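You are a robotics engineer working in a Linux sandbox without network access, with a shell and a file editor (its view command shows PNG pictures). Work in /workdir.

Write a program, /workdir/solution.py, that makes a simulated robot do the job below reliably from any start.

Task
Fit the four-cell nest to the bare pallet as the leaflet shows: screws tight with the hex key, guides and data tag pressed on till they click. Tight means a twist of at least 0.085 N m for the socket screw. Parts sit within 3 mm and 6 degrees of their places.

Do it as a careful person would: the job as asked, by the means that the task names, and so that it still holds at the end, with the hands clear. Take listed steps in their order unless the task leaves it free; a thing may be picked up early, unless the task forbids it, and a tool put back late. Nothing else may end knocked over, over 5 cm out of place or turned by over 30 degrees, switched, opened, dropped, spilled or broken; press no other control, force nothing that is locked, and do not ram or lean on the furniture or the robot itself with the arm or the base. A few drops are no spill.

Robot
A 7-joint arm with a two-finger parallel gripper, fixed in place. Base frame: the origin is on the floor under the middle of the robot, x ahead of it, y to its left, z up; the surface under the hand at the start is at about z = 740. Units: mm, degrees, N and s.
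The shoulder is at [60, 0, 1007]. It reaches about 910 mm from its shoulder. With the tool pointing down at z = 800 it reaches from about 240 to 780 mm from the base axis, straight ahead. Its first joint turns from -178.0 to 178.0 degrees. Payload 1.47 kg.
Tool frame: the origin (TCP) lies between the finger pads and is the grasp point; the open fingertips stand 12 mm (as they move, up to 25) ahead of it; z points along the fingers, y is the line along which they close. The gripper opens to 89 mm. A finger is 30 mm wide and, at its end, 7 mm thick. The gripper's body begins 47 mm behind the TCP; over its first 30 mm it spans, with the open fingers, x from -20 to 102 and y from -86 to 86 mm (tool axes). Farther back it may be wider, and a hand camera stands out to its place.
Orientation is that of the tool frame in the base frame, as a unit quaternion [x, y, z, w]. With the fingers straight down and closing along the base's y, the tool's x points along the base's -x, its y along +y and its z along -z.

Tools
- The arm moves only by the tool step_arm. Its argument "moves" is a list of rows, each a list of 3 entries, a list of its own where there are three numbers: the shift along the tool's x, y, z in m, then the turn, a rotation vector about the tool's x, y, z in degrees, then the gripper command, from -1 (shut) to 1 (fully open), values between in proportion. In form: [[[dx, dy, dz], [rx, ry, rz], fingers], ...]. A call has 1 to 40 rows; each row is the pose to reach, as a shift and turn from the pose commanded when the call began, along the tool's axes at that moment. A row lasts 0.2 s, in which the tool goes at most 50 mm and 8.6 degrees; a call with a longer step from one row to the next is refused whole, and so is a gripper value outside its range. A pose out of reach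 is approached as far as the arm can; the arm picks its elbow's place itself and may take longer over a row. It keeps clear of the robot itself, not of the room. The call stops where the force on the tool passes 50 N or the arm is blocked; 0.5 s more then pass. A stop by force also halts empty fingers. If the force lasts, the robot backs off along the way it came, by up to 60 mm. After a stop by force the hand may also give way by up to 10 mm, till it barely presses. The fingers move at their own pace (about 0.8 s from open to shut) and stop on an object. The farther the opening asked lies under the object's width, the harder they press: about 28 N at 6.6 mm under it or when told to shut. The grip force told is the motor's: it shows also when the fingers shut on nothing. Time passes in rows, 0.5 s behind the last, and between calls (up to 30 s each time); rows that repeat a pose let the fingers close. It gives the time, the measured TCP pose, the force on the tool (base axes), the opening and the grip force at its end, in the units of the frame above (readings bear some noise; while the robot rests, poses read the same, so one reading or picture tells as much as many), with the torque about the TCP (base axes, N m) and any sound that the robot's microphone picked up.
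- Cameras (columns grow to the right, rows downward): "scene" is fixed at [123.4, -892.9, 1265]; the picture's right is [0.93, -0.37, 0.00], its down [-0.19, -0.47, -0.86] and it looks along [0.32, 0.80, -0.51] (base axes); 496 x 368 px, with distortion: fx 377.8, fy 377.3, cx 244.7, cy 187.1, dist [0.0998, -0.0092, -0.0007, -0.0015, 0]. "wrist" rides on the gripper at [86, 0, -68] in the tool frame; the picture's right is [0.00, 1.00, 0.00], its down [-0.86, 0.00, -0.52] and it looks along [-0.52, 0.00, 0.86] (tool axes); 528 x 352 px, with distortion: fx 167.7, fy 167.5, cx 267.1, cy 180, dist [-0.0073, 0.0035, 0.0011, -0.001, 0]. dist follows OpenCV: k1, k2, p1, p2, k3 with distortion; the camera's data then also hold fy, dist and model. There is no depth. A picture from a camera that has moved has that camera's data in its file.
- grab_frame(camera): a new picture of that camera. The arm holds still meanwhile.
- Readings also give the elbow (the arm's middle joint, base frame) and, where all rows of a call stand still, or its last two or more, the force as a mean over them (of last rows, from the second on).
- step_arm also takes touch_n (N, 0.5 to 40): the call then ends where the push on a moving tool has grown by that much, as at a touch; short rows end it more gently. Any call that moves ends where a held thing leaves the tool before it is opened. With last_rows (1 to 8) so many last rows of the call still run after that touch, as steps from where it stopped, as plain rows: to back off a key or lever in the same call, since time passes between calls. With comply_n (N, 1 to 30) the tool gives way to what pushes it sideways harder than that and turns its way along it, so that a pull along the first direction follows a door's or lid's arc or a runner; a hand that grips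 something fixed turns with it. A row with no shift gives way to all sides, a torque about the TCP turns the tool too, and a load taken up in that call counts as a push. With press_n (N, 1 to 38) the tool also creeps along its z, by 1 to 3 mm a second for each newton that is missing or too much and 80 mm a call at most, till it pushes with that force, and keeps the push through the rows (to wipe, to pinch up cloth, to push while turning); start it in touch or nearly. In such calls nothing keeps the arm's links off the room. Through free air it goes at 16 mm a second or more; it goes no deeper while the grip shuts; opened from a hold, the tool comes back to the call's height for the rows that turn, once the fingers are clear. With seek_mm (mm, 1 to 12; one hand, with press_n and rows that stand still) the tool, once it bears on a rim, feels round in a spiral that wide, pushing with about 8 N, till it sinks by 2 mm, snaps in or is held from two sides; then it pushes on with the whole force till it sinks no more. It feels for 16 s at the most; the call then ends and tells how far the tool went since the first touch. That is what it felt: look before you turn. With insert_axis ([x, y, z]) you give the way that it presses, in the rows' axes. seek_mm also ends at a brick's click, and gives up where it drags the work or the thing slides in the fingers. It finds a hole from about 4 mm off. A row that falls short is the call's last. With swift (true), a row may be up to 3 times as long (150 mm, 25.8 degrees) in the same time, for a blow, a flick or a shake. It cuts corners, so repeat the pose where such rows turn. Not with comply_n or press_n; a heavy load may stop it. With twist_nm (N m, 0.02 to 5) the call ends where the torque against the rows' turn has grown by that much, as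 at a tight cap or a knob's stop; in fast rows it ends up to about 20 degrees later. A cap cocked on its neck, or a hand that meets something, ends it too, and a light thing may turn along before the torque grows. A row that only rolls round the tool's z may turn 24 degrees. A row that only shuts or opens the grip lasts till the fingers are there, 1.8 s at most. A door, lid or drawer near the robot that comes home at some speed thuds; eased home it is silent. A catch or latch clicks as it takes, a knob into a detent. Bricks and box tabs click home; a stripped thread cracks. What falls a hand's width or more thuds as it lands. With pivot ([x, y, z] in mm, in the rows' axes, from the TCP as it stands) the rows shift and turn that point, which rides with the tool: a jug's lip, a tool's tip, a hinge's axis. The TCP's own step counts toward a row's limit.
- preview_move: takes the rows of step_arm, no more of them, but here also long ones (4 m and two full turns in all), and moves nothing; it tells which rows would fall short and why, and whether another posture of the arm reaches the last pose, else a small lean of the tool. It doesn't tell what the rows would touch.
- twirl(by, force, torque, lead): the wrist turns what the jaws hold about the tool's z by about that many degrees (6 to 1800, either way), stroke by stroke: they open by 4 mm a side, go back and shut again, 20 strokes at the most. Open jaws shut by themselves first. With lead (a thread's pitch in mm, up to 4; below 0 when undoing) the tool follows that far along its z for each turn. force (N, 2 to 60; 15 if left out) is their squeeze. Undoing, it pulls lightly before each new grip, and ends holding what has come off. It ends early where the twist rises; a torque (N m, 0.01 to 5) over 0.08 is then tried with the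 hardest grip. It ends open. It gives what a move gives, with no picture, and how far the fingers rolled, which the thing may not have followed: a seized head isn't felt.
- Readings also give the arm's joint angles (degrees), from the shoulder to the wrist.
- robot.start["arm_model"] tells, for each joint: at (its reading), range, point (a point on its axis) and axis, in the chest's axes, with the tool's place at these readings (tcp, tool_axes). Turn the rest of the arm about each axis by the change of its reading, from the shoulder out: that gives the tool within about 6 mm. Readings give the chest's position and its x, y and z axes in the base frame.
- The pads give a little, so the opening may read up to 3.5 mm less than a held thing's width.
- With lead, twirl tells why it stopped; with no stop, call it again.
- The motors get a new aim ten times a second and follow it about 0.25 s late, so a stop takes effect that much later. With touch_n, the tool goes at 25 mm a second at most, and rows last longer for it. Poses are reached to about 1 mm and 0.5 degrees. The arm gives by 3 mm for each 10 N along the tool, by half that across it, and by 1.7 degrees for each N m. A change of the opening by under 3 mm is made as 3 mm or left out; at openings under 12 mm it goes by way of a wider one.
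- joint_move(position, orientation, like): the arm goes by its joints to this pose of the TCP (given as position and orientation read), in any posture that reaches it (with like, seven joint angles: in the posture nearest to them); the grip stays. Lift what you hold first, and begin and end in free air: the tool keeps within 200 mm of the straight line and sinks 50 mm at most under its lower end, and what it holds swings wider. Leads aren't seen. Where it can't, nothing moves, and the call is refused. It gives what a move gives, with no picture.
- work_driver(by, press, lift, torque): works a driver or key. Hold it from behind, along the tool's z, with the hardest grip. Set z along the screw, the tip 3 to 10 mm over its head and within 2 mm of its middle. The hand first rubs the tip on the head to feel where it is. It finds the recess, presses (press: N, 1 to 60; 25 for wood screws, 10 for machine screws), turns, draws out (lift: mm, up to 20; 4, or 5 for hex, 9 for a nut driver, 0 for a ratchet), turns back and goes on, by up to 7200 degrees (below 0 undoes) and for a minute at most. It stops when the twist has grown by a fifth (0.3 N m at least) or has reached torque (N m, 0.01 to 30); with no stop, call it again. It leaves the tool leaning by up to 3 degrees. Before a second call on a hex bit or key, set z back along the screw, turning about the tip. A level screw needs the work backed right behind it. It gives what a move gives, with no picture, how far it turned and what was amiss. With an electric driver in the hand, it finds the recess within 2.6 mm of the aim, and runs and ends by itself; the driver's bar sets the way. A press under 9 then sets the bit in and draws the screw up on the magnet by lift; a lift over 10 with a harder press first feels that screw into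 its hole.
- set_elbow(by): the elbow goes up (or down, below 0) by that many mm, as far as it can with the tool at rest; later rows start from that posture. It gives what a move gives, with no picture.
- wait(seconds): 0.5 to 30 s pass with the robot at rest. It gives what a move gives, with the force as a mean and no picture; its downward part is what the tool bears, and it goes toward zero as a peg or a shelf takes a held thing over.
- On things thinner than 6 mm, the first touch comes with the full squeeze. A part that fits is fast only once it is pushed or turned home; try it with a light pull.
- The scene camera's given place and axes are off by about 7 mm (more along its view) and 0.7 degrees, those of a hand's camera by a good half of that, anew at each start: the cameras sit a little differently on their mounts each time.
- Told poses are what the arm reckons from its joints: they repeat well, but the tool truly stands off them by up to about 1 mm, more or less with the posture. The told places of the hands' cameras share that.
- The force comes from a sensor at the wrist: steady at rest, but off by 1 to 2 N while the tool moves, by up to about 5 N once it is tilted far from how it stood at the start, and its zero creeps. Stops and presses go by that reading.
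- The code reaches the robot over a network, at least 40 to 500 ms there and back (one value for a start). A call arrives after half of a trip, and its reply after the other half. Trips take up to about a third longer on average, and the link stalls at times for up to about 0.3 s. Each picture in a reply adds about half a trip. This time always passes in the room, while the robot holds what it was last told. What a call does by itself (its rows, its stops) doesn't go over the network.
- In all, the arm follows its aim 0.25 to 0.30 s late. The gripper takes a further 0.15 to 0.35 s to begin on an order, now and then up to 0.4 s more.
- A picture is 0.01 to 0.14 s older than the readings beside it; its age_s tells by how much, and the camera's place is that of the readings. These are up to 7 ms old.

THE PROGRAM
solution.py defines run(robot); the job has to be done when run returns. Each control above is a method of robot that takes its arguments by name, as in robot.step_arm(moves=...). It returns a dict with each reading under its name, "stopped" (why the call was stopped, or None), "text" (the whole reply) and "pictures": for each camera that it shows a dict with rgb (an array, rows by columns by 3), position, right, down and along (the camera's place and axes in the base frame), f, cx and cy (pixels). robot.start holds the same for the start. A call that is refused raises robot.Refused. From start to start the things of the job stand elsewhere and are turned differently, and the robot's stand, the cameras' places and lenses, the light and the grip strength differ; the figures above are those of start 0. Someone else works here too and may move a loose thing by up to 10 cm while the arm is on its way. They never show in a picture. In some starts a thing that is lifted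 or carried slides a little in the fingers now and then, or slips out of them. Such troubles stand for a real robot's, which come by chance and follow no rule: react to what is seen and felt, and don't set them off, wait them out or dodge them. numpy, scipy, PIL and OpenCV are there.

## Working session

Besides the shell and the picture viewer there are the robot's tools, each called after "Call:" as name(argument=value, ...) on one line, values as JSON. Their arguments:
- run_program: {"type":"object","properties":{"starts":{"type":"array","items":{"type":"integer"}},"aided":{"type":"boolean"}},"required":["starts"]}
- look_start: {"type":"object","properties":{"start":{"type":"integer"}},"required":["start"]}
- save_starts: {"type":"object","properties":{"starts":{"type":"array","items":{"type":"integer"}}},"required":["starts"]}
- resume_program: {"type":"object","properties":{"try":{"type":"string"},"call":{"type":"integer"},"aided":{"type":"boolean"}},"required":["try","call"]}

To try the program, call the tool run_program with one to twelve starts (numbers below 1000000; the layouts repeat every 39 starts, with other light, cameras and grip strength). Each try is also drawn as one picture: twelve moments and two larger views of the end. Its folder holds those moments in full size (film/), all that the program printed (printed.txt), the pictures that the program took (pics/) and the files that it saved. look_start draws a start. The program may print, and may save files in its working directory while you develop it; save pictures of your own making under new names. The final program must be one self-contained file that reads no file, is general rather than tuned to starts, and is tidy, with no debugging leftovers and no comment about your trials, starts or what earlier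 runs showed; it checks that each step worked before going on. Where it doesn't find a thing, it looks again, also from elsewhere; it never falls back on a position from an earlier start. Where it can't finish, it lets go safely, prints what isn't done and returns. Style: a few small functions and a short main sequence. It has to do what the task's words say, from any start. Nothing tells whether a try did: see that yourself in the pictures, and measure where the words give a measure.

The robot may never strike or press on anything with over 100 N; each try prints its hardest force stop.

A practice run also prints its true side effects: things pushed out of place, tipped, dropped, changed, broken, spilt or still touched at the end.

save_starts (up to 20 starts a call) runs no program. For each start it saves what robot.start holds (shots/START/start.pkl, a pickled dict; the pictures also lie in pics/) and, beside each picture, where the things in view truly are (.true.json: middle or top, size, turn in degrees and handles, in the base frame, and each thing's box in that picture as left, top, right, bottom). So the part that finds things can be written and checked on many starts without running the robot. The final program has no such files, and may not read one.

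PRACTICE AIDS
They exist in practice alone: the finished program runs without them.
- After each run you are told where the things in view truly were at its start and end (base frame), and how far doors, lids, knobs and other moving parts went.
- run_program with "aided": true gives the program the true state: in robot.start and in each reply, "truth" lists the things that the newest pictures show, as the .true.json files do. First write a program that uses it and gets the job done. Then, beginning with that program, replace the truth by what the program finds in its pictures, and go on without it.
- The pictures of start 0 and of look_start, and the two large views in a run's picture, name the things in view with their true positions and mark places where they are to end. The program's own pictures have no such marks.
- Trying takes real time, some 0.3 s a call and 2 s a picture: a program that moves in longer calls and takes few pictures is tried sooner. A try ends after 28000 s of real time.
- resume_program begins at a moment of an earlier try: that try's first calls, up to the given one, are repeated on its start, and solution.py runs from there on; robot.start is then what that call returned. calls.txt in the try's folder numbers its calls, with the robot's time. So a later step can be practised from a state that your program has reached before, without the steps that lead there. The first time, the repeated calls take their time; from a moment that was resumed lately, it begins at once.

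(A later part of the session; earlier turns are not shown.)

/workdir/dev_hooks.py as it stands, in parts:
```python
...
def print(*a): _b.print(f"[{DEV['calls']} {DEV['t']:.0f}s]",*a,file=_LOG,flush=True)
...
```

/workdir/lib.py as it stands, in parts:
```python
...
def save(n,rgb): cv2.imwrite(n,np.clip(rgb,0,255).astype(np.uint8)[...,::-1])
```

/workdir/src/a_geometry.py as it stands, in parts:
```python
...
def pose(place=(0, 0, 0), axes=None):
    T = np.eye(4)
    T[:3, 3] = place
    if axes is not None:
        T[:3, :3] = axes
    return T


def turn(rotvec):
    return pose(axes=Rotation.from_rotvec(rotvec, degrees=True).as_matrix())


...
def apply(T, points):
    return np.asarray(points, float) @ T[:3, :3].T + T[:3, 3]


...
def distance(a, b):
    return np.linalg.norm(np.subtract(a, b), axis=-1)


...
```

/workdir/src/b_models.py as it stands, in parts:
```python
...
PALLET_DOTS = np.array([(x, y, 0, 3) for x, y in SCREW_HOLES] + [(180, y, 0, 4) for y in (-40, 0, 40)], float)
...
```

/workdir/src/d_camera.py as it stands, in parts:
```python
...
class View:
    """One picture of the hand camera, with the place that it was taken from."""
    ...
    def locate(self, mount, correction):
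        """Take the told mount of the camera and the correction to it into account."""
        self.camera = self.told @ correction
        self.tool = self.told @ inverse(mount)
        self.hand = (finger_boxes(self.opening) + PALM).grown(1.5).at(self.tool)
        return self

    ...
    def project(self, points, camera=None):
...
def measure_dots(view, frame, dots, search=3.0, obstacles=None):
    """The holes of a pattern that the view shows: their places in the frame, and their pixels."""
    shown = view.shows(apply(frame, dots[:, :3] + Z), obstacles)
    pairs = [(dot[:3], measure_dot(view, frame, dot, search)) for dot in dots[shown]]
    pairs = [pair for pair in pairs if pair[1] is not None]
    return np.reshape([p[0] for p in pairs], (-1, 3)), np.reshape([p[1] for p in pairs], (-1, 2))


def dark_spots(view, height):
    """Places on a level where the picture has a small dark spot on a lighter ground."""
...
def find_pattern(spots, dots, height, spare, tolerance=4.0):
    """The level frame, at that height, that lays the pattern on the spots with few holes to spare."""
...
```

```bash
cd /workdir; cat src/d_camera.py src/f_arm.py
```

```text
# ---------------------------------------------------------------- pictures

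class View:
    """One picture of the hand camera, with the place that it was taken from."""

    def __init__(self, picture, opening):
        self.rgb = picture['rgb'].astype(np.float32)
        axes = np.array([picture['right'], picture['down'], picture['along']]).T
        self.told = self.camera = pose(picture['position'], Rotation.from_matrix(axes).as_matrix())
        self.focal = np.array([picture['f'], picture.get('fy', picture['f'])])
        self.centre = np.array([picture['cx'], picture['cy']])
        self.distortion = np.array(picture.get('dist', np.zeros(5)), float)
        self.opening = opening
        self.tool = self.hand = None
        self.images = {}

    def locate(self, mount, correction):
        """Take the told mount of the camera and the correction to it into account."""
        self.camera = self.told @ correction
        self.tool = self.told @ inverse(mount)
        self.hand = (finger_boxes(self.opening) + PALM).grown(1.5).at(self.tool)
        return self

    @property
    def eye(self):
        return self.camera[:3, 3]

    def project(self, points, camera=None):
        camera = self.camera if camera is None else camera
        local = (points - camera[:3, 3]) @ camera[:3, :3]
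        x, y = np.moveaxis(np.clip(local[..., :2] / np.maximum(local[..., 2:], 1e-3), -3, 3), -1, 0)
        k1, k2, p1, p2, k3 = self.distortion
        r = x * x + y * y
        gain = 1 + r * (k1 + r * (k2 + r * k3))
        bent = [x * gain + 2 * p1 * x * y + p2 * (r + 2 * x * x), y * gain + p1 * (r + 2 * y * y) + 2 * p2 * x * y]
        return np.stack(bent, -1) * self.focal + self.centre

    def rays(self, pixels):
        K = np.array([[self.focal[0], 0, self.centre[0]], [0, self.focal[1], self.centre[1]], [0, 0, 1]])
        flat = cv2.undistortPoints(np.reshape(pixels, (-1, 1, 2)).astype(float), K, self.distortion)[:, 0]
        return unit(np.c_[flat, np.ones(len(flat))]) @ self.camera[:3, :3].T

    def on_level(self, pixels, height):
        rays = self.rays(pixels)
        return self.eye + rays * ((height - self.eye[2]) / np.minimum(rays[:, 2], -1e-3))[:, None]

    def shows(self, points, obstacles=None):
        """Which points are inside the picture, and hidden by neither the hand nor the obstacles."""
        pixels = self.project(points)
        inside = (pixels > 2).all(1) & (pixels < np.array(self.rgb.shape[1::-1]) - 3).all(1)
        blockers = self.hand if obstacles is None else self.hand + obstacles
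        return inside & (blockers.ray_hits(self.eye, points) > 0.995)

    def image(self, mix):
        """A weighted sum of the colour channels."""
        if mix not in self.images:
            self.images[mix] = cv2.GaussianBlur(self.rgb @ np.float32(mix), (0, 0), 0.5)
        return self.images[mix]


GREY = (1 / 3, 1 / 3, 1 / 3)


def sample(image, pixels, method=cv2.INTER_LINEAR):
    """The image's values at a two-dimensional array of pixel positions."""
    return cv2.remap(image, pixels.astype(np.float32), None, method, borderMode=cv2.BORDER_REPLICATE)


def measure_dot(view, frame, dot, search):
    """The pixel at the middle of a dark hole that is expected at dot = (x, y, z, radius), or None."""
    radius, cell = dot[3], 0.4
    ticks = np.arange(-(search + radius + 4), search + radius + 4, cell)
    grid = np.stack([*np.meshgrid(ticks, ticks), np.zeros((len(ticks),) * 2)], -1)
    patch = sample(view.image(GREY), view.project(apply(frame, grid + dot[:3])), cv2.INTER_CUBIC)
    smooth = cv2.GaussianBlur(patch, (0, 0), radius / 2 / cell)
    middle = grid.reshape(-1, 3)[np.where(distance(grid, 0) < search, smooth, np.inf).argmin()]
    for _ in range(3):
        r = distance(grid, middle)
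        ring = (r > radius + 2.5) & (r < radius + 4)
        terms = grid + Z
        darkness = 1 - patch / np.maximum(terms @ np.linalg.lstsq(terms[ring], patch[ring], rcond=None)[0], 1)
        depth = np.percentile(darkness[r < radius], 80)
        if depth < 0.25 or darkness[ring].std() > 0.12 * depth:
            return None
        weight = np.clip((darkness / depth - 0.15) / 0.6, 0, 1) * (r < radius + 2.5)
        middle = np.tensordot(weight, grid, 2) / weight.sum()
    if abs(np.sqrt(weight.sum() / np.pi) * cell - radius) > 1.0:
        return None
    return view.project(apply(frame, dot[:3] + middle))


def measure_dots(view, frame, dots, search=3.0, obstacles=None):
    """The holes of a pattern that the view shows: their places in the frame, and their pixels."""
    shown = view.shows(apply(frame, dots[:, :3] + Z), obstacles)
    pairs = [(dot[:3], measure_dot(view, frame, dot, search)) for dot in dots[shown]]
    pairs = [pair for pair in pairs if pair[1] is not None]
    return np.reshape([p[0] for p in pairs], (-1, 3)), np.reshape([p[1] for p in pairs], (-1, 2))


def dark_spots(view, height):
    """Places on a level where the picture has a small dark spot on a lighter ground."""
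    grey = view.image(GREY)
    ground = cv2.morphologyEx(grey, cv2.MORPH_CLOSE, cv2.getStructuringElement(cv2.MORPH_ELLIPSE, (13, 13)))
    _, _, stats, middles = cv2.connectedComponentsWithStats(((grey < 0.7 * ground) & (ground > 70)).astype(np.uint8))
    middles = middles[1:][stats[1:, 2:4].max(1) < 16]
    if not len(middles):
        return np.zeros((0, 3))
    places = view.on_level(middles, height)
    return places[distance(places, view.eye) < 700]


def find_pattern(spots, dots, height, spare, tolerance=4.0):
    """The level frame, at that height, that lays the pattern on the spots with few holes to spare."""
    model, found = dots[:, 0] + 1j * dots[:, 1], spots[:, 0] + 1j * spots[:, 1]
    best, best_cost = None, np.inf
    pairs = sorted(itertools.combinations(range(len(model)), 2), key=lambda p: -abs(model[p[0]] - model[p[1]]))
    for i, j in pairs[:10]:
        spans = found[None] - found[:, None]
        a, b = np.nonzero(np.abs(np.abs(spans) / abs(model[j] - model[i]) - 1) < 0.04)
        laid = found[a, None] + (spans[a, b] / (model[j] - model[i]))[:, None] * (model - model[i])
        for guess in laid:
            misses = np.abs(guess[:, None] - found)
            near = misses.min(1) < tolerance
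            cost = np.minimum(misses.min(1), tolerance).sum() + tolerance * (~near).sum()
            if (~near).sum() <= spare and cost < best_cost:
                best, best_cost = (model[near], found[misses.argmin(1)[near]]), cost
    if best is None:
        return None
    spin = np.angle(np.vdot(best[0] - best[0].mean(), best[1] - best[1].mean()))
    origin = best[1].mean() - np.exp(1j * spin) * best[0].mean()
    return pose((origin.real, origin.imag, height)) @ turn(Z * np.degrees(spin))


# ---------------------------------------------------------------- moving the arm

class Dropped(Trouble):
    """The held thing has left the fingers."""


class Arm:
    """The robot, moved by poses in the base frame."""

    def __init__(self, robot):
        self.robot = robot
        self.model = Kinematics(robot.start)
        self.take(robot.start)
        self.aim = self.tool
        self.opening = FULL_OPENING
        self.load = None
        self.mount = inverse(self.tool) @ View(robot.start['pictures']['wrist'], self.width).told
        self.correction = np.eye(4)

    def take(self, reply):
        self.tool = pose(reply['position'], Rotation.from_quat(reply['orientation']).as_matrix())
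        self.joints = np.array(reply['joint angles'], float)
        self.width = reply['width']
        self.force = np.array(reply['wrist_force'], float)
        self.text = reply['text']
        return reply['stopped']

    def call(self, control, **arguments):
        """Run one of the robot's controls; returns why it stopped, or None."""
        try:
            stopped = self.take(getattr(self.robot, control)(**arguments))
        except self.robot.Refused as refusal:
            raise Trouble(f'{control} was refused: {refusal}') from None
        if stopped:
            self.aim = self.tool
        if self.load is not None and self.width < self.load.width - 4.5:
            self.load = None
            raise Dropped('it slipped out of the fingers')
        return stopped

    def row(self, goal):
        return [(apply(inverse(self.aim), goal[:3, 3]) / 1000).tolist(), rotation_between(self.aim, goal).tolist(),
                float(np.clip(2 * self.opening / FULL_OPENING - 1, -1, 1))]

    def rows(self, goals, stride):
        rows, last = [], self.aim
        for goal in goals:
            spin = rotation_between(last, goal)
            count = int(max(distance(goal[:3, 3], last[:3, 3]) / stride, np.linalg.norm(spin) / 8)) + 1
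            for part in np.arange(1, count + 1) / count:
                place = last[:3, 3] + part * (goal[:3, 3] - last[:3, 3])
                rows.append(self.row(pose(place, (last @ turn(spin * part))[:3, :3])))
            last = goal
        return rows

    def can_move(self, *goals):
        return 'would fall short' not in self.robot.preview_move(moves=self.rows(goals, 40))['text']

    def move(self, *goals, stride=40.0, touch=None):
        """Go through the goals on straight lines. Returns False where it stopped at a touch."""
        rows = self.rows(goals, stride)
        self.aim = goals[-1]
        stopped = self.call('step_arm', moves=rows, **({'touch_n': touch} if touch else {}))
        if stopped and 'as much as was asked' not in stopped:
            raise Trouble(f'the arm stopped: {stopped}')
        return not stopped

    def rise(self, height, stride=40.0):
        self.move(raised(self.aim, height), stride=stride)

    def grip(self, opening):
        self.opening = opening
        self.call('step_arm', moves=[self.row(self.aim)])

    def press(self, force, seconds=1.0, seek=None):
        """Push straight down with a force, feeling round for a hole if seek is given."""
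        options = {'seek_mm': seek} if seek else {}
        self.call('step_arm', moves=[self.row(self.aim)] * round(seconds * 5), press_n=force,
                  insert_axis=(-Z @ self.aim[:3, :3]).tolist(), **options)
        self.aim = self.tool

    def look(self):
        picture = self.robot.grab_frame(camera='wrist')['pictures']['wrist']
        return View(picture, self.width).locate(self.mount, self.correction)

    def body(self):
        hand = hand_boxes(self.width)
        return hand if self.load is None else hand + self.load.boxes()

    def clearance(self, q, obstacles):
        """How far hand, load and wrist keep from the obstacles in each posture."""
        return np.minimum(self.body().at(self.model.forward(q)[0]).gap(obstacles),
                          self.model.wrist_boxes(q).gap(obstacles))

    def route(self, joints, obstacles):
        """Postures that lead to the given one, over the obstacles."""
        ends = np.array([self.joints, joints])
        tools = self.model.forward(ends)[0]
        margin = min(18.0, self.clearance(ends, obstacles).min() - 3)
        outwards = (tools[:, :3, 3] - self.model.shoulder) * [1, 1, 0]
        excess = np.linalg.norm(outwards, axis=1) - 430
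        heights = (0, 40, 90, 160, 240)
        ways = []
        for lifts in sorted(itertools.product(heights, repeat=2), key=sum):
            if max(lifts) not in [way[0] for way in ways]:
                lift = max(lifts)
                above = tools.copy()
                above[:, :3, 3] += lift * Z - unit(outwards) * np.clip(excess, -lift / 2, lift / 2)[:, None]
                ways.append((lift, *self.model.solve(above, ends)))
            over = [(q[i], strain[i]) for i in (0, 1) for lift, q, strain in ways if lift == lifts[i] > 0]
            if all(np.isfinite(strain) for _, strain in over):
                stops = [ends[0]] + [q for q, _ in over] + [ends[1]]
                path = np.vstack([np.linspace(a, b, int(np.abs(b - a).max() / 3) + 4) for a, b in zip(stops, stops[1:])])
                if self.clearance(path, obstacles).min() >= margin:
                    return stops[1:]
        raise Trouble('there is no clear way')

    def swing(self, joints, goal=None):
        """Go by the joints, in halves where the tool would swing far out or sink."""
        tools = self.model.forward(np.linspace(self.joints, joints, 13))[0]
        places = tools[:, :3, 3]
        if (distance(places, np.linspace(places[0], places[-1], 13)).max() > 120
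                or places[:, 2].min() < places[[0, -1], 2].min() - 30):
            self.swing((self.joints + joints) / 2)
            return self.swing(joints, goal)
        self.aim = tools[-1] if goal is None else goal
        try:
            stopped = self.call('joint_move', position=self.aim[:3, 3].tolist(), like=joints.tolist(),
                                orientation=Rotation.from_matrix(self.aim[:3, :3]).as_quat().tolist())
        except Trouble:
            self.aim = self.tool
            raise
        if stopped:
            raise Trouble(f'the arm stopped: {stopped}')

    def travel(self, goal, obstacles, joints=None):
        if joints is None:
            (joints,), (strain,) = self.model.solve(goal)
            if not np.isfinite(strain):
                raise Trouble('the pose is out of reach')
        *over, _ = self.route(joints, obstacles)
        for stop in over:
            self.swing(stop)
        self.swing(joints, goal)
```

```bash
cd /workdir; cat src/g_station.py dev_hooks.py exp_survey.py build.sh lib.py
```

```text
# ---------------------------------------------------------------- the station: where it is, and looking at it

# Where the camera stands (x, y, z) and what it looks at (x, y), in the pallet's frame.
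CALIBRATION_VIEWS = [((150, -110, 170), (150, -30)), ((60, 0, 150), (130, 0)),
                     ((150, 80, 150), (150, 10)), ((230, 0, 190), (140, 0))]
SURVEY_VIEWS = [((40, -200, 260), (30, -110)), ((250, -200, 230), (240, -120)), ((430, -160, 230), (410, -80)),
                ((400, 170, 230), (390, 90)), ((245, 120, 200), (245, 50)), ((0, 170, 240), (0, 90)),
                ((-380, 120, 270), (-380, 20)), ((-300, -200, 270), (-320, -110))]


class Station:
    """The fixed things on the bench."""

    def __init__(self, arm):
        self.arm = arm
        self.pallet = self.rack = self.leaflet = None
        x, y, _ = arm.model.shoulder
        self.robot_boxes = Boxes.of((x - 70, x + 70, y - 70, y + 70, 600, 1080))

    @property
    def bench_top(self):
        return self.pallet[2, 3] - PALLET_HEIGHT

    def supports(self):
        """Everything fixed that a part can lie on."""
        boxes = (PALLET_BODY + Boxes.of((-1000, 1500, -260, 800, -100, -PALLET_HEIGHT))).at(self.pallet)
        return boxes if self.rack is None else boxes + RACK_BODY.at(self.rack)

    def obstacles(self):
        if self.pallet is None:
            return self.robot_boxes + Boxes.of((-2000, 2000, -2000, 2000, 0, BENCH_TOP + 200))
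        beyond = Boxes.of((-900, -680, -400, 800, -30, 800), (600, 1500, -260, 800, -30, 110), (-900, 900, 560, 800, -30, 800))
        if self.leaflet is None:
            leaflet = Boxes.of((-330, 330, 0, 100, 0, 330)).at(self.pallet @ pose((0, 135, -30)) @ turn(-X * 25))
        else:
            leaflet = LEAFLET_BOXES.at(self.leaflet)
        return self.robot_boxes + self.supports() + (PALLET_PINS + beyond).at(self.pallet) + leaflet

    def view_from(self, eye, target, obstacles):
        """Bring the camera as near to eye as the arm can, looking at target, and take a picture."""
        arm = self.arm
        inwards = unit((arm.model.shoulder - eye) * [1, 1, 0])
        options = list(itertools.product(range(0, 360, 20), (0, -20, -38), (0, 50, 110, 180, -50)))
        tools = np.array([tool_axes(side, tilt) for side, tilt, _ in options])
        _, tilts, pulls = np.array(options).T
        eyes = eye + pulls[:, None] * inwards
        tools[:, :3, 3] = eyes - tools[:, :3, :3] @ arm.mount[:3, 3]
        sight = np.einsum('ni,nij->nj', unit(target - eyes), (tools @ arm.mount)[:, :3, :3])
        off_centre = angle_between(sight, unit(Z - 0.25 * Y))
        q, strain = arm.model.solve(tools)
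        cost = (strain + off_centre / 12 + np.abs(pulls) / 40 + np.abs(tilts) / 60
                + np.abs(q - arm.joints).max(1) / 200)
        usable = np.isfinite(cost) & (off_centre < 35) & (sight[:, 1] < 0.1)
        usable[usable] = arm.clearance(q[usable], obstacles) > 18 if usable.any() else False
        for i in [i for i in np.argsort(cost) if usable[i]][:3]:
            try:
                arm.travel(tools[i], obstacles, q[i])
                return arm.look()
            except Dropped:
                raise
            except Trouble as trouble:
                print('another viewpoint is needed:', trouble)
        raise Trouble('there is no viewpoint')

    def views_from(self, viewpoints, obstacles):
        """Pictures from those of the viewpoints, given in the pallet's frame, that the arm can get to."""
        views = []
        for eye, target in viewpoints:
            try:
                views.append(self.view_from(apply(self.pallet, eye), apply(self.pallet, (*target, -20)), obstacles))
                views[-1].read_tool = self.arm.tool
            except Trouble as trouble:
                print('a viewpoint is left out:', trouble)
        return views

    def search_pallet(self):
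        """Find the pallet's pattern of holes, looking round the bench as far as needed."""
        view, level = self.arm.look(), BENCH_TOP + PALLET_HEIGHT
        for reach, bearing in itertools.product((520, 380), (0, 45, -45, 22, -22, 75, -75)):
            self.pallet = find_pattern(dark_spots(view, level), PALLET_DOTS, level, spare=1)
            if self.pallet is not None:
                return
            target = apply(turn(Z * bearing), (reach, 0, level))
            view = self.view_from(apply(turn(Z * bearing), (reach + 40, 0, level + 350)), target, self.obstacles())
        raise Trouble('the pallet is not to be seen')

    def search_rack(self, views):
        for view in views:
            spots = dark_spots(view, self.bench_top + RACK_DOTS[0, 2])
            spots = spots[np.abs(apply(inverse(self.pallet), spots)[:, :2] / [225, 125]).max(1) > 1]
            self.rack = find_pattern(spots, RACK_DOTS, self.bench_top, spare=0, tolerance=2.5)
            if self.rack is not None:
                return

    def feel_pallet(self):
        """The height of the pallet's top under the fingertips, or None where they met something else."""
        arm = self.arm
        spot = self.pallet @ pose((150, -85, fingertip(0))) @ tool_axes(90)
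        arm.opening = 0
        arm.travel(raised(spot, 60), self.obstacles())
        arm.grip(0)
        arm.move(raised(spot, 12))
        touched = not arm.move(raised(spot, -8), stride=2, touch=2.5)
        height = arm.tool[2, 3] - fingertip(0)
        arm.opening = FULL_OPENING
        arm.move(raised(spot, 90))
        return height if touched and abs(height - self.pallet[2, 3]) < 5 else None

    def calibrate(self, views, felt_height):
        """Fit the camera's error and the poses of pallet and rack to the holes seen in the views."""
        arm = self.arm
        mounts = np.array([inverse(view.read_tool) @ view.told for view in views])
        arm.mount = pose(np.median(mounts[:, :3, 3], 0), Rotation.from_matrix(mounts[:, :3, :3]).mean().as_matrix())
        for search in (7.0, 3.0):
            patterns = [(self.pallet, PALLET_DOTS)] + ([] if self.rack is None else [(self.rack, RACK_DOTS)])
            seen = [(view, i, *measure_dots(view, *pattern, search)) for view in views for i, pattern in enumerate(patterns)]

            def placed(x):
                frames = [nudged(frame, np.r_[x[7 + 3 * i:9 + 3 * i], x[6], 0, 0, x[9 + 3 * i]])
                          for i, (frame, _) in enumerate(patterns)]
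                return arm.correction @ nudged(np.eye(4), x[:6]), frames

            def misfit(x):
                correction, frames = placed(x)
                errors = [(view.project(apply(frames[i], points), view.told @ correction) - pixels).ravel()
                          for view, i, points, pixels in seen]
                height = [] if felt_height is None else [20 * (frames[0][2, 3] - felt_height)]
                return np.concatenate(errors + [height, 0.01 * x])

            start = np.zeros(13)
            start[6] = 0 if felt_height is None else felt_height - self.pallet[2, 3]
            fit = least_squares(misfit, start, loss='soft_l1', f_scale=0.3, x_scale='jac')
            arm.correction, frames = placed(fit.x)
            self.pallet, self.rack = frames[0], frames[1] if self.rack is not None else None
            for view in views:
                view.locate(arm.mount, arm.correction)
        if sum(len(points) for *_, points, _ in seen) < 14 or np.median(np.abs(fit.fun)) > 0.5:
            raise Trouble('the camera could not be calibrated')


# ================= DEV HOOKS
import pickle, time as _time, builtins as _b, sys as _sys
np.set_printoptions(precision=2,suppress=True,linewidth=220)
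_LOG=open('log.txt','w'); DEV={'views':0,'truth':{},'t':0.0,'calls':0}
def print(*a): _b.print(f"[{DEV['calls']} {DEV['t']:.0f}s]",*a,file=_LOG,flush=True)
_STD=('time_s','position','orientation','wrist_force','moment','width','grasp_force','joint angles','elbow','chest position','chest axes',"joints allow a turn about the tool's z of",'mean force')
class Spy:
    def __init__(s,robot): s.r=robot; s.start=robot.start; s.Refused=robot.Refused; s.note(robot.start)
    def note(s,r):
        if 'time_s' in r: DEV['t']=r['time_s']
        if r.get('truth'):
            DEV['last_truth']=r['truth']
            for t in r['truth']: DEV['truth'][(t['name'],tuple(t['centre']))]=t
    def __getattr__(s,n):
        f=getattr(s.r,n)
        def g(**k):
            r=f(**k); s.note(r); DEV['calls']+=1
            if n not in('grab_frame',):
                extra=[x.split('; the commanded')[0].replace('the force on the tool changed by as much as was asked','touch') for x in r['text'].split('\n') if x.split(':')[0] not in _STD and x!='every row is in reach']
                if extra or DEV.get('verbose'): print('    ',n,{a:b for a,b in k.items() if a in('touch_n','press_n','seek_mm','by','torque')},r.get('position'),'F',r.get('wrist_force'),'w',r.get('width'),extra)
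            return r
        return g
_look=Arm.look
def _dev_look(self):
    v=_look(self); v.index=DEV['views']; DEV['views']+=1
    pickle.dump(dict(rgb=v.rgb.astype(np.uint8),told=v.told,focal=v.focal,centre=v.centre,distortion=v.distortion,opening=v.opening,mount=self.mount,correction=self.correction,read_tool=self.tool,truth=DEV.get('last_truth'),call=DEV['calls'],joints=self.joints),open(f'view{v.index:03d}.pkl','wb'))
    return v
Arm.look=_dev_look
def run(robot):
    robot=Spy(robot); arm=Arm(robot); st=Station(arm)
    st.search_pallet(); print('pallet',st.pallet[:3,3],heading(st.pallet[:3,0]))
    n0=DEV['views']
    key=Boxes.of((230,600,-200,200,-30,85)).at(st.pallet)
    views=st.views_from(CALIBRATION_VIEWS,st.obstacles()+key)
    st.calibrate(views,None); print('cal',st.pallet[:3,3],heading(st.pallet[:3,0]),arm.correction[:3,3],rotation_between(np.eye(4),arm.correction))
    h=st.feel_pallet(); print('felt',h)
    views+=st.views_from(SURVEY_VIEWS,st.obstacles()+key)
    st.search_rack(views); print('rack',None if st.rack is None else (inverse(st.pallet)@st.rack)[:3,3])
    st.calibrate(views,h); print('cal',st.pallet[:3,3],heading(st.pallet[:3,0]),arm.correction[:3,3],rotation_between(np.eye(4),arm.correction),arm.mount[:3,3], 'rack',None if st.rack is None else (inverse(st.pallet)@st.rack)[:3,3])
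    pickle.dump(dict(pallet=st.pallet,rack=st.rack,mount=arm.mount,correction=arm.correction,first=n0,truth=list(DEV['truth'].values()),start={k:v for k,v in robot.start.items() if k!='pictures'}),open('state.pkl','wb'))
#!/bin/bash
# build.sh [exp file]  -> dev build ; build.sh final -> clean build
cd /workdir
if [ "$1" = final ]; then cat src/[a-z]_*.py > solution.py
else cat src/[a-z]_*.py dev_hooks.py $@ > solution.py; fi
python3 -m py_compile solution.py && wc -l solution.py
import glob
exec(compile(''.join(open(f).read() for f in sorted(glob.glob('/workdir/src/[a-y]_*.py'))),'/tmp/lib_all.py','exec'))
open('/tmp/lib_all.py','w').write(''.join(open(f).read() for f in sorted(glob.glob('/workdir/src/[a-y]_*.py'))))
import pickle, json, time
np.set_printoptions(precision=2,suppress=True,linewidth=170)
def save(n,rgb): cv2.imwrite(n,np.clip(rgb,0,255).astype(np.uint8)[...,::-1])
```

```bash
cd /workdir; cat exp_base.py; python3 -c "
import json
d=json.load(open('shots/0/pics/000_scene.true.json')) if False else None
"; ls shots/0 shots/0/pics; cat tab2.py
```

```text
import numpy as np, pickle
from scipy.spatial.transform import Rotation as Rot
np.set_printoptions(precision=2,suppress=True,linewidth=200)
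def pose(r): return np.array(r['position'],float), Rot.from_quat(r['orientation']).as_matrix()
def down(yaw,pitch=0):
    # yaw: base direction of tool +x (camera side); pitch>0: camera low
    return Rot.from_euler('z',yaw-180,degrees=True).as_matrix()@Rot.from_euler('y',-pitch,degrees=True).as_matrix()@np.diag([-1.,1,-1])
LOG=[]; F=open('log.txt','w')
def say(*a): print(*a,file=F,flush=True)
def PF(u,v,z): return np.array([491.83+v,-94.8-u,770+z])
def tipz(w): return -29.9+np.sqrt(55**2-(w/2-9)**2)
class A:
    def __init__(s,robot): s.r=robot; s.last=robot.start; s.g=1; s.cmd=pose(s.last)
    def rows(s,p,R,step=45):
        p0,R0=s.cmd; d=R0.T@(np.array(p)-p0); rv=Rot.from_matrix(R0.T@R).as_rotvec(degrees=True)
        n=int(max(np.linalg.norm(d)/step,np.linalg.norm(rv)/8,1))+1
        return [[(d*i/n/1000).tolist(),(rv*i/n).tolist(),s.g] for i in range(1,n+1)]
    def note(s,tag,full=False):
        l=s.last
        extra=[x for x in l['text'].split('\n') if x.split(':')[0] not in('time_s','position','orientation','wrist_force','moment','width','grasp_force','joint angles','elbow','chest position','chest axes',"joints allow a turn about the tool's z of")]
        if full or extra: say(tag,l['position'],'F',l['wrist_force'],'M',l['moment'],'w',l['width'],l['grasp_force'],'t',l['time_s'],[e.split('; the commanded')[0].replace('the force on the tool changed by as much as was asked','touch') for e in extra])
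    def go(s,p,R=None,w=None,step=45,tag=None,**k):
        if R is None: R=s.cmd[1]
        if w is not None: s.g=w/44.45-1
        s.last=s.r.step_arm(moves=s.rows(p,R,step),**k); s.cmd=(np.array(p,float),R)
        if s.last['stopped'] or 'press_n' in k: s.cmd=(pose(s.last)[0],R)
        s.note(tag or 'go',bool(tag)); return s.last
    def up(s,d,**k): return s.go(s.cmd[0]+[0,0,d],**k)
    def grip(s,w):
        s.g=w/44.45-1; s.last=s.r.step_arm(moves=[[[0,0,0],[0,0,0],s.g]]); s.note('grip',True)
    def press(s,n,rows=5,seek=None,tag='press'):
        k={'seek_mm':seek} if seek else {}
        s.last=s.r.step_arm(moves=[[[0,0,0],[0,0,0],s.g]]*rows,press_n=n,insert_axis=(s.cmd[1].T@[0,0,-1]).tolist(),**k); s.cmd=(pose(s.last)[0],s.cmd[1]); s.note(tag,True)
    def jm(s,p,R,like):
        s.last=s.r.joint_move(position=list(map(float,p)),orientation=Rot.from_matrix(R).as_quat().tolist(),like=like); s.cmd=(np.array(p,float),R); s.note('jm')
    def pic(s,c='wrist'):
        r=s.r.grab_frame(camera=c); LOG.append((s.last,r)); pickle.dump(LOG,open('log.pkl','wb')); return r
    def truth(s,name,near):
        T=[t for t in s.pic()['truth'] if t['name']==name]
        say('  truth',min(T,key=lambda t:np.linalg.norm(np.array(t['centre'])-near)) if T else None)
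shots/0:
pics
start.pkl

shots/0/pics:
000_scene.json
000_scene.png
000_scene.true.json
000_wrist.json
000_wrist.png
000_wrist.true.json
import json,numpy as np,pickle,cv2
from scipy.spatial.transform import Rotation as Rot
M=np.full((800,1400,3),255,np.uint8)
def px(u,v): return int(650+u),int(520-v)
col={'stop post':(0,200,0),'coding peg':(0,200,255),'data tag':(0,100,255),'side guide':(255,0,0),'socket screw':(0,0,0),'nest rail':(150,150,150),'leaflet':(255,0,255),'hex key':(0,0,255)}
PP={}
for s in range(39):
    T={}
    for c in ('scene','wrist'):
        for t in json.load(open(f'shots/{s}/pics/000_{c}.true.json'))['things']:
            T[(t['name'],tuple(t['centre']))]=t
    d=pickle.load(open(f'shots/{s}/start.pkl','rb'))
    w=d['pictures']['wrist']; R=Rot.from_quat(d['orientation']).as_matrix()
    P=[t for t in T.values() if t['name']=='bare pallet']; K=[t for t in T.values() if t['name']=='hex key']
    if P: c=np.array(P[0]['centre'][:2]); yaw=P[0]['yaw']
    elif K:
        yaw=K[0]['yaw']-90; a=np.radians(yaw); c=np.array(K[0]['centre'][:2])-390*np.array([np.cos(a),np.sin(a)])-30*np.array([-np.sin(a),np.cos(a)])
    else: c=None
    if s%3==0: print(s,np.round(R.T@(w['position']-d['position'])),np.round(R.T@w['along'],2),np.round(R.T@w['right'],2),w['f'],w['cx'],w['cy'],w['rgb'].shape,np.round(w['dist'],3),np.round(d['pictures']['scene']['position']),d['pictures']['scene']['f'])
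    if c is None: continue
    a=np.radians(yaw); Q=np.array([[np.cos(a),np.sin(a)],[-np.sin(a),np.cos(a)]])
    cv2.circle(M,px(*(Q@(np.array([60,0])-c))),6,(0,0,180),-1)
    for t in T.values():
        q=Q@(np.array(t['centre'][:2])-c)
        if t['name'] in('nest rail','leaflet','bare pallet','hex key'):
            b=cv2.boxPoints((px(*q),tuple(t['size'][:2]),-(t['yaw']-yaw)))
            cv2.polylines(M,[b.astype(int)],True,col.get(t['name'],(0,0,0)))
        else:
            cv2.circle(M,px(*q),4,col.get(t['name'],(200,0,200)),-1)
            if t['name']=='socket screw' or t['tilt'] not in (0,) and t['name']!='side guide': cv2.putText(M,str(s),px(q[0]+4,q[1]),0,0.3,(0,0,0))
for u in range(-600,800,100): cv2.putText(M,str(u),px(u,-270),0,0.4,(0,0,0))
for v in range(-200,500,100): cv2.putText(M,str(v),px(-640,v),0,0.4,(0,0,0))
cv2.imwrite('v/a.png',M)
```

View /workdir/start0/pics/000_scene.png

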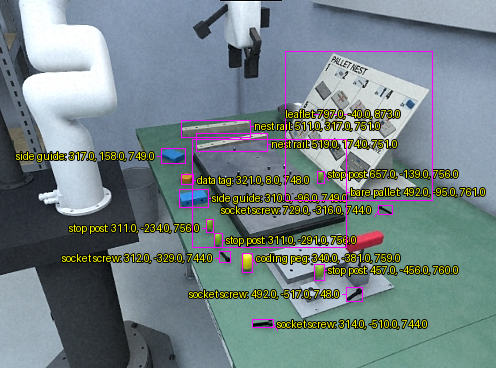

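View /workdir/runs/008_start9/film.png

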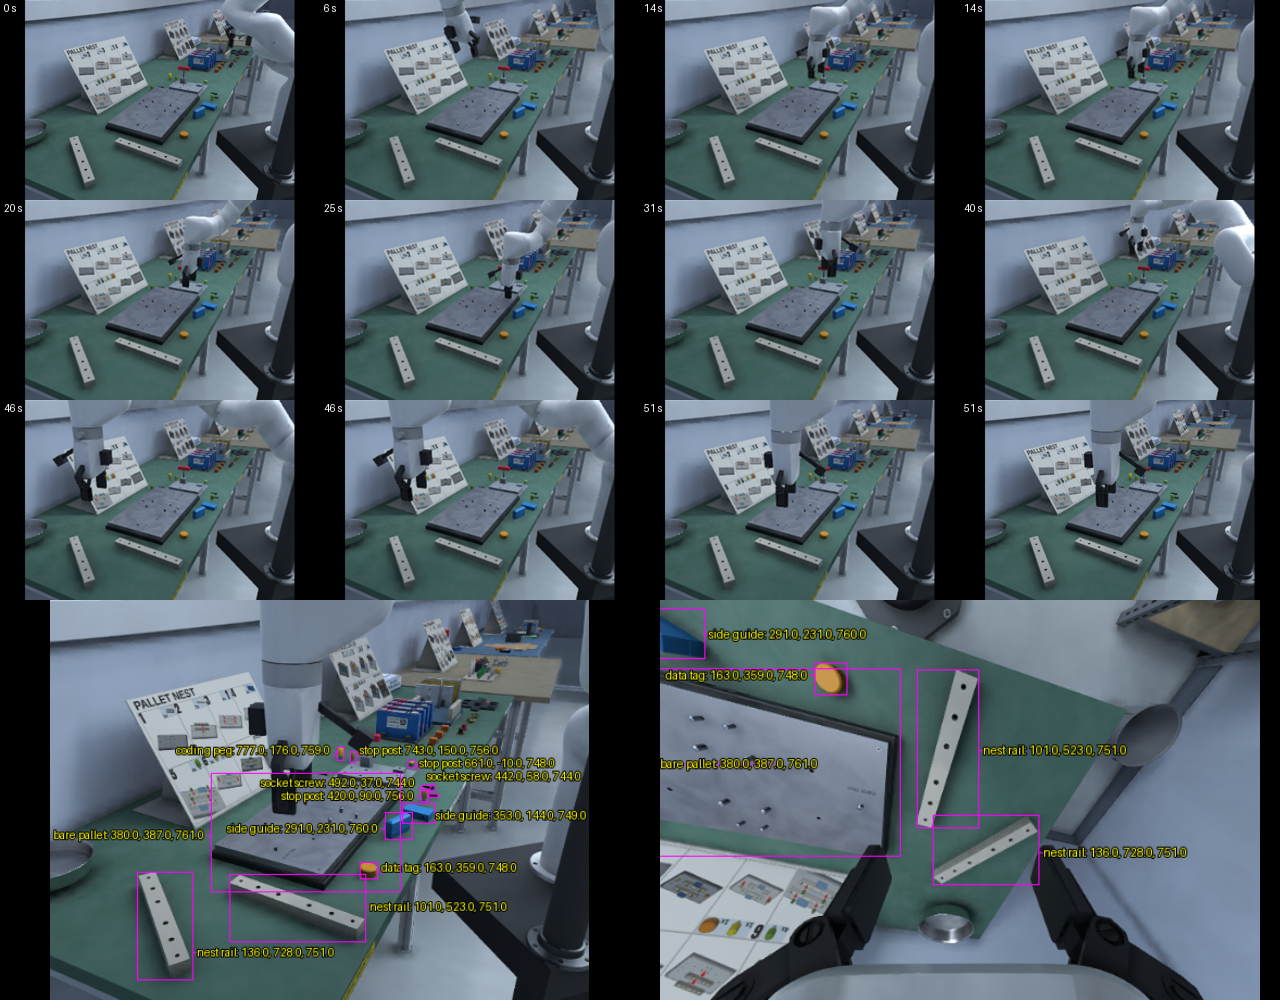

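```bash
cd /workdir; python3 -c "
import json,pickle
T={}
for c in ('scene','wrist'):
    for t in json.load(open(f'shots/0/pics/000_{c}.true.json'))['things']: T[(t['name'],tuple(t['centre']))]=t
L=pickle.load(open('runs/006_start0/log.pkl','rb'))
for a,r in L:
    for t in r.get('truth',[]): T[(t['name'],tuple(t['centre']))]=t
for t in T.values(): print({k:v for k,v in t.items() if k not in('box',)})
"; cat runs/008_start4/log.txt runs/008_start9/log.txt
```

```text
{'name': 'nest rail', 'centre': [519.0, 174.0, 751.0], 'size': [244.0, 28.0, 22.0], 'yaw': 4.0, 'tilt': 0, 'foot_top_z': [740.0, 762.0]}
{'name': 'stop post', 'centre': [311.0, -234.0, 756.0], 'size': [16.0, 16.0, 32.0], 'yaw': 119.0, 'tilt': 0, 'foot_top_z': [740.0, 772.0]}
{'name': 'stop post', 'centre': [311.0, -291.0, 756.0], 'size': [16.0, 16.0, 32.0], 'yaw': -89.0, 'tilt': 0, 'foot_top_z': [740.0, 772.0]}
{'name': 'nest rail', 'centre': [511.0, 317.0, 751.0], 'size': [244.0, 28.0, 22.0], 'yaw': -4.0, 'tilt': 0, 'foot_top_z': [740.0, 762.0]}
{'name': 'stop post', 'centre': [657.0, -139.0, 756.0], 'size': [16.0, 16.0, 32.0], 'yaw': 44.0, 'tilt': 0, 'foot_top_z': [740.0, 772.0]}
{'name': 'stop post', 'centre': [457.0, -456.0, 760.0], 'size': [16.0, 16.0, 32.0], 'yaw': -85.0, 'tilt': 0, 'foot_top_z': [744.0, 776.0]}
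{'name': 'coding peg', 'centre': [340.0, -381.0, 759.0], 'size': [20.0, 20.0, 38.0], 'yaw': -109.0, 'tilt': 0, 'foot_top_z': [740.0, 778.0]}
{'name': 'side guide', 'centre': [317.0, 158.0, 749.0], 'size': [64.0, 18.0, 40.0], 'yaw': -61.0, 'tilt': 90, 'foot_top_z': [740.0, 758.0]}
{'name': 'socket screw', 'centre': [729.0, -316.0, 744.0], 'size': [10.0, 10.0, 34.0], 'yaw': 1.0, 'tilt': 85, 'foot_top_z': [736.0, 751.0]}
{'name': 'socket screw', 'centre': [492.0, -517.0, 748.0], 'size': [10.0, 10.0, 34.0], 'yaw': -168.0, 'tilt': 85, 'foot_top_z': [741.0, 754.0]}
{'name': 'side guide', 'centre': [310.0, -96.0, 749.0], 'size': [64.0, 18.0, 40.0], 'yaw': 179.0, 'tilt': 90, 'foot_top_z': [740.0, 758.0]}
{'name': 'socket screw', 'centre': [314.0, -510.0, 744.0], 'size': [10.0, 10.0, 34.0], 'yaw': -126.0, 'tilt': 85, 'foot_top_z': [736.0, 751.0]}
{'name': 'socket screw', 'centre': [312.0, -329.0, 744.0], 'size': [10.0, 10.0, 34.0], 'yaw': 171.0, 'tilt': 85, 'foot_top_z': [736.0, 751.0]}
{'name': 'data tag', 'centre': [321.0, 8.0, 748.0], 'size': [32.0, 32.0, 16.0], 'yaw': 53.0, 'tilt': 0, 'foot_top_z': [740.0, 756.0]}
{'name': 'bare pallet', 'centre': [492.0, -95.0, 761.0], 'size': [446.0, 248.0, 42.0], 'yaw': -90.0, 'tilt': 0, 'foot_top_z': [740.0, 782.0]}
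{'name': 'leaflet', 'centre': [797.0, -40.0, 873.0], 'size': [420.0, 193.0, 265.0], 'yaw': -93.0, 'tilt': 0, 'foot_top_z': [740.0, 1005.0]}
{'name': 'hex key', 'centre': [522.0, -485.0, 796.0], 'size': [72.0, 18.0, 104.0], 'yaw': 0.0, 'tilt': 0, 'foot_top_z': [744.0, 848.0]}
{'name': 'steel parts dish', 'centre': [827.0, 305.0, 761.0], 'size': [150.0, 146.0, 42.0], 'yaw': -90.0, 'tilt': 0, 'foot_top_z': [740.0, 782.0]}
{'name': 'prismatic cell', 'centre': [532.0, -808.0, 793.0], 'size': [26.0, 148.0, 95.0], 'yaw': -90.0, 'tilt': 0, 'foot_top_z': [746.0, 841.0]}
[5 6s] pallet [347.27 485.83 770.  ] -45.159910162963314
[6 6s] pallet [381.11 390.64 770.  ] -45.354210147052385
[15 17s] cal [378.76 386.09 771.19] -44.808144050546304 [ 0.89 -2.01 -3.72] [-0.12  0.41 -0.37]
[19 25s]      step_arm {'touch_n': 2.5} [425.2, 220.3, 794.3] F [-0.3, 0.0, 0.8] w 0.0 ['stopped in row 9: touch']
[20 27s] felt 769.9413601349978
[36 51s] rack [389.65  30.05 -30.  ]
[36 51s] cal [379.31 386.34 769.95] -45.013393216953524 [ 1.33 -2.67 -2.52] [-0.15  0.31 -0.2 ] [ 86.57   0.2  -68.85] rack [389.67  30.07 -30.  ]
```

```bash
cd /workdir; cat >> lib.py <<'EOF'

def load_view(path,mount=None,correction=None):
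    d=pickle.load(open(path,'rb'))
    v=View.__new__(View); v.rgb=d['rgb'].astype(np.float32); v.told=v.camera=d['told']; v.focal=d['focal']; v.centre=d['centre']; v.distortion=d['distortion']; v.opening=d['opening']; v.images={}
    v.read_tool=d['read_tool']; v.truth=d['truth']; v.path=path; v.call=d['call']
    return v.locate(d['mount'] if mount is None else mount, d['correction'] if correction is None else correction)
def load_run(run):
    S=pickle.load(open(f'{run}/state.pkl','rb'))
    V=[load_view(p,S['mount'],S['correction']) for p in sorted(glob.glob(f'{run}/view*.pkl'))]
    return S,V
EOF
cat > t1.py <<'EOF'
from lib import *
V=[load_view(p) for p in sorted(glob.glob('runs/008_start4/view*.pkl'))]
P=pose((347.27,485.83,770))@turn(Z*-45.16)
ims=[]
for v in V:
    f=find_pattern(dark_spots(v,770),PALLET_DOTS,770,spare=1)
    print(v.eye, None if f is None else f[:3,3], len(measure_dots(v,P,PALLET_DOTS,7)[0]), None if f is None else len(measure_dots(v,f,PALLET_DOTS,3)[0]))
    im=v.rgb.copy()
    for p in v.project(apply(P,PALLET_DOTS[:,:3])): cv2.circle(im,tuple(p.astype(int)),2,(255,0,0),-1)
    ims.append(im)
while len(ims)%3: ims.append(ims[0]*0)
save('v/a.png',np.vstack([np.hstack(ims[i:i+3]) for i in range(0,len(ims),3)]))
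EOF
python3 t1.py
```

```text
[ 107.   471.3 1133.9] None 5 None
[ 560.1    0.4 1120. ] None 0 None
[ 397.1  395.4 1120.1] [347.27 485.83 770.  ] 7 7
[375.3 301.3 939.6] [350.95 497.81 770.  ] 0 5
[390.6 442.4 920.3] None 1 None
[510.9 435.1 919.8] [337.19 492.03 770.  ] 1 5
[509.5 321.9 960. ] None 0 None
```

View /workdir/v/a.png

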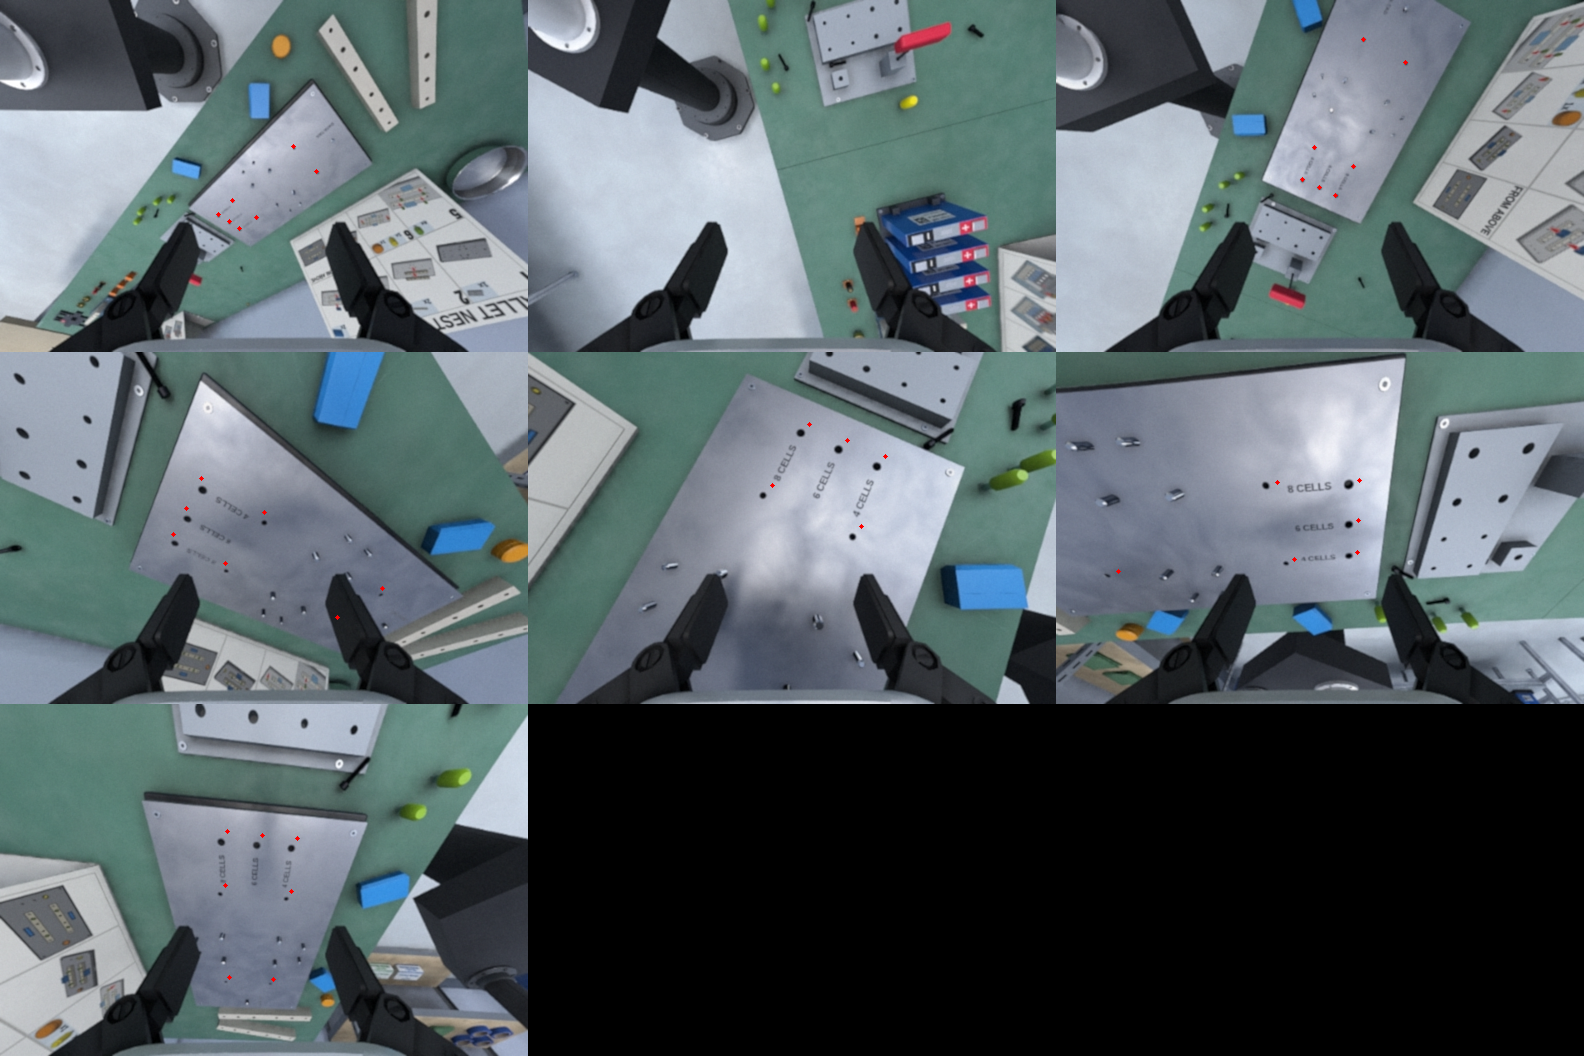

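```bash
cd /workdir; python3 - <<'EOF'
s=open('src/d_camera.py').read()
s=s.replace('''def find_pattern(''','''def aligned(view, frame, dots, reach=25.0):
    """The frame, shifted so that as many of its holes as possible fall on the view's dark spots."""
    places = apply(frame, dots[:, :3])
    shifts = (dark_spots(view, places[0, 2])[:, None] - places).reshape(-1, 3)
    shifts = shifts[distance(shifts, 0) < reach]
    agree = distance(shifts[:, None], shifts) < 3.5
    if agree.sum(1).max(initial=0) < 3:
        return frame
    return pose(shifts[agree[agree.sum(1).argmax()]].mean(0)) @ frame


def find_pattern(''')
open('src/d_camera.py','w').write(s)
s=open('src/g_station.py').read()
s=s.replace('''        for search in (7.0, 3.0):
''','''        for reach in (25.0, 0.0):
''').replace('''            seen = [(view, i, *measure_dots(view, *pattern, search)) for view in views for i, pattern in enumerate(patterns)]
''','''            seen = [(view, i, *measure_dots(view, aligned(view, frame, dots, reach), dots))
                    for view in views for i, (frame, dots) in enumerate(patterns)]
''')
open('src/g_station.py','w').write(s)
EOF
./build.sh exp_survey.py
```

```text
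732 solution.py
```

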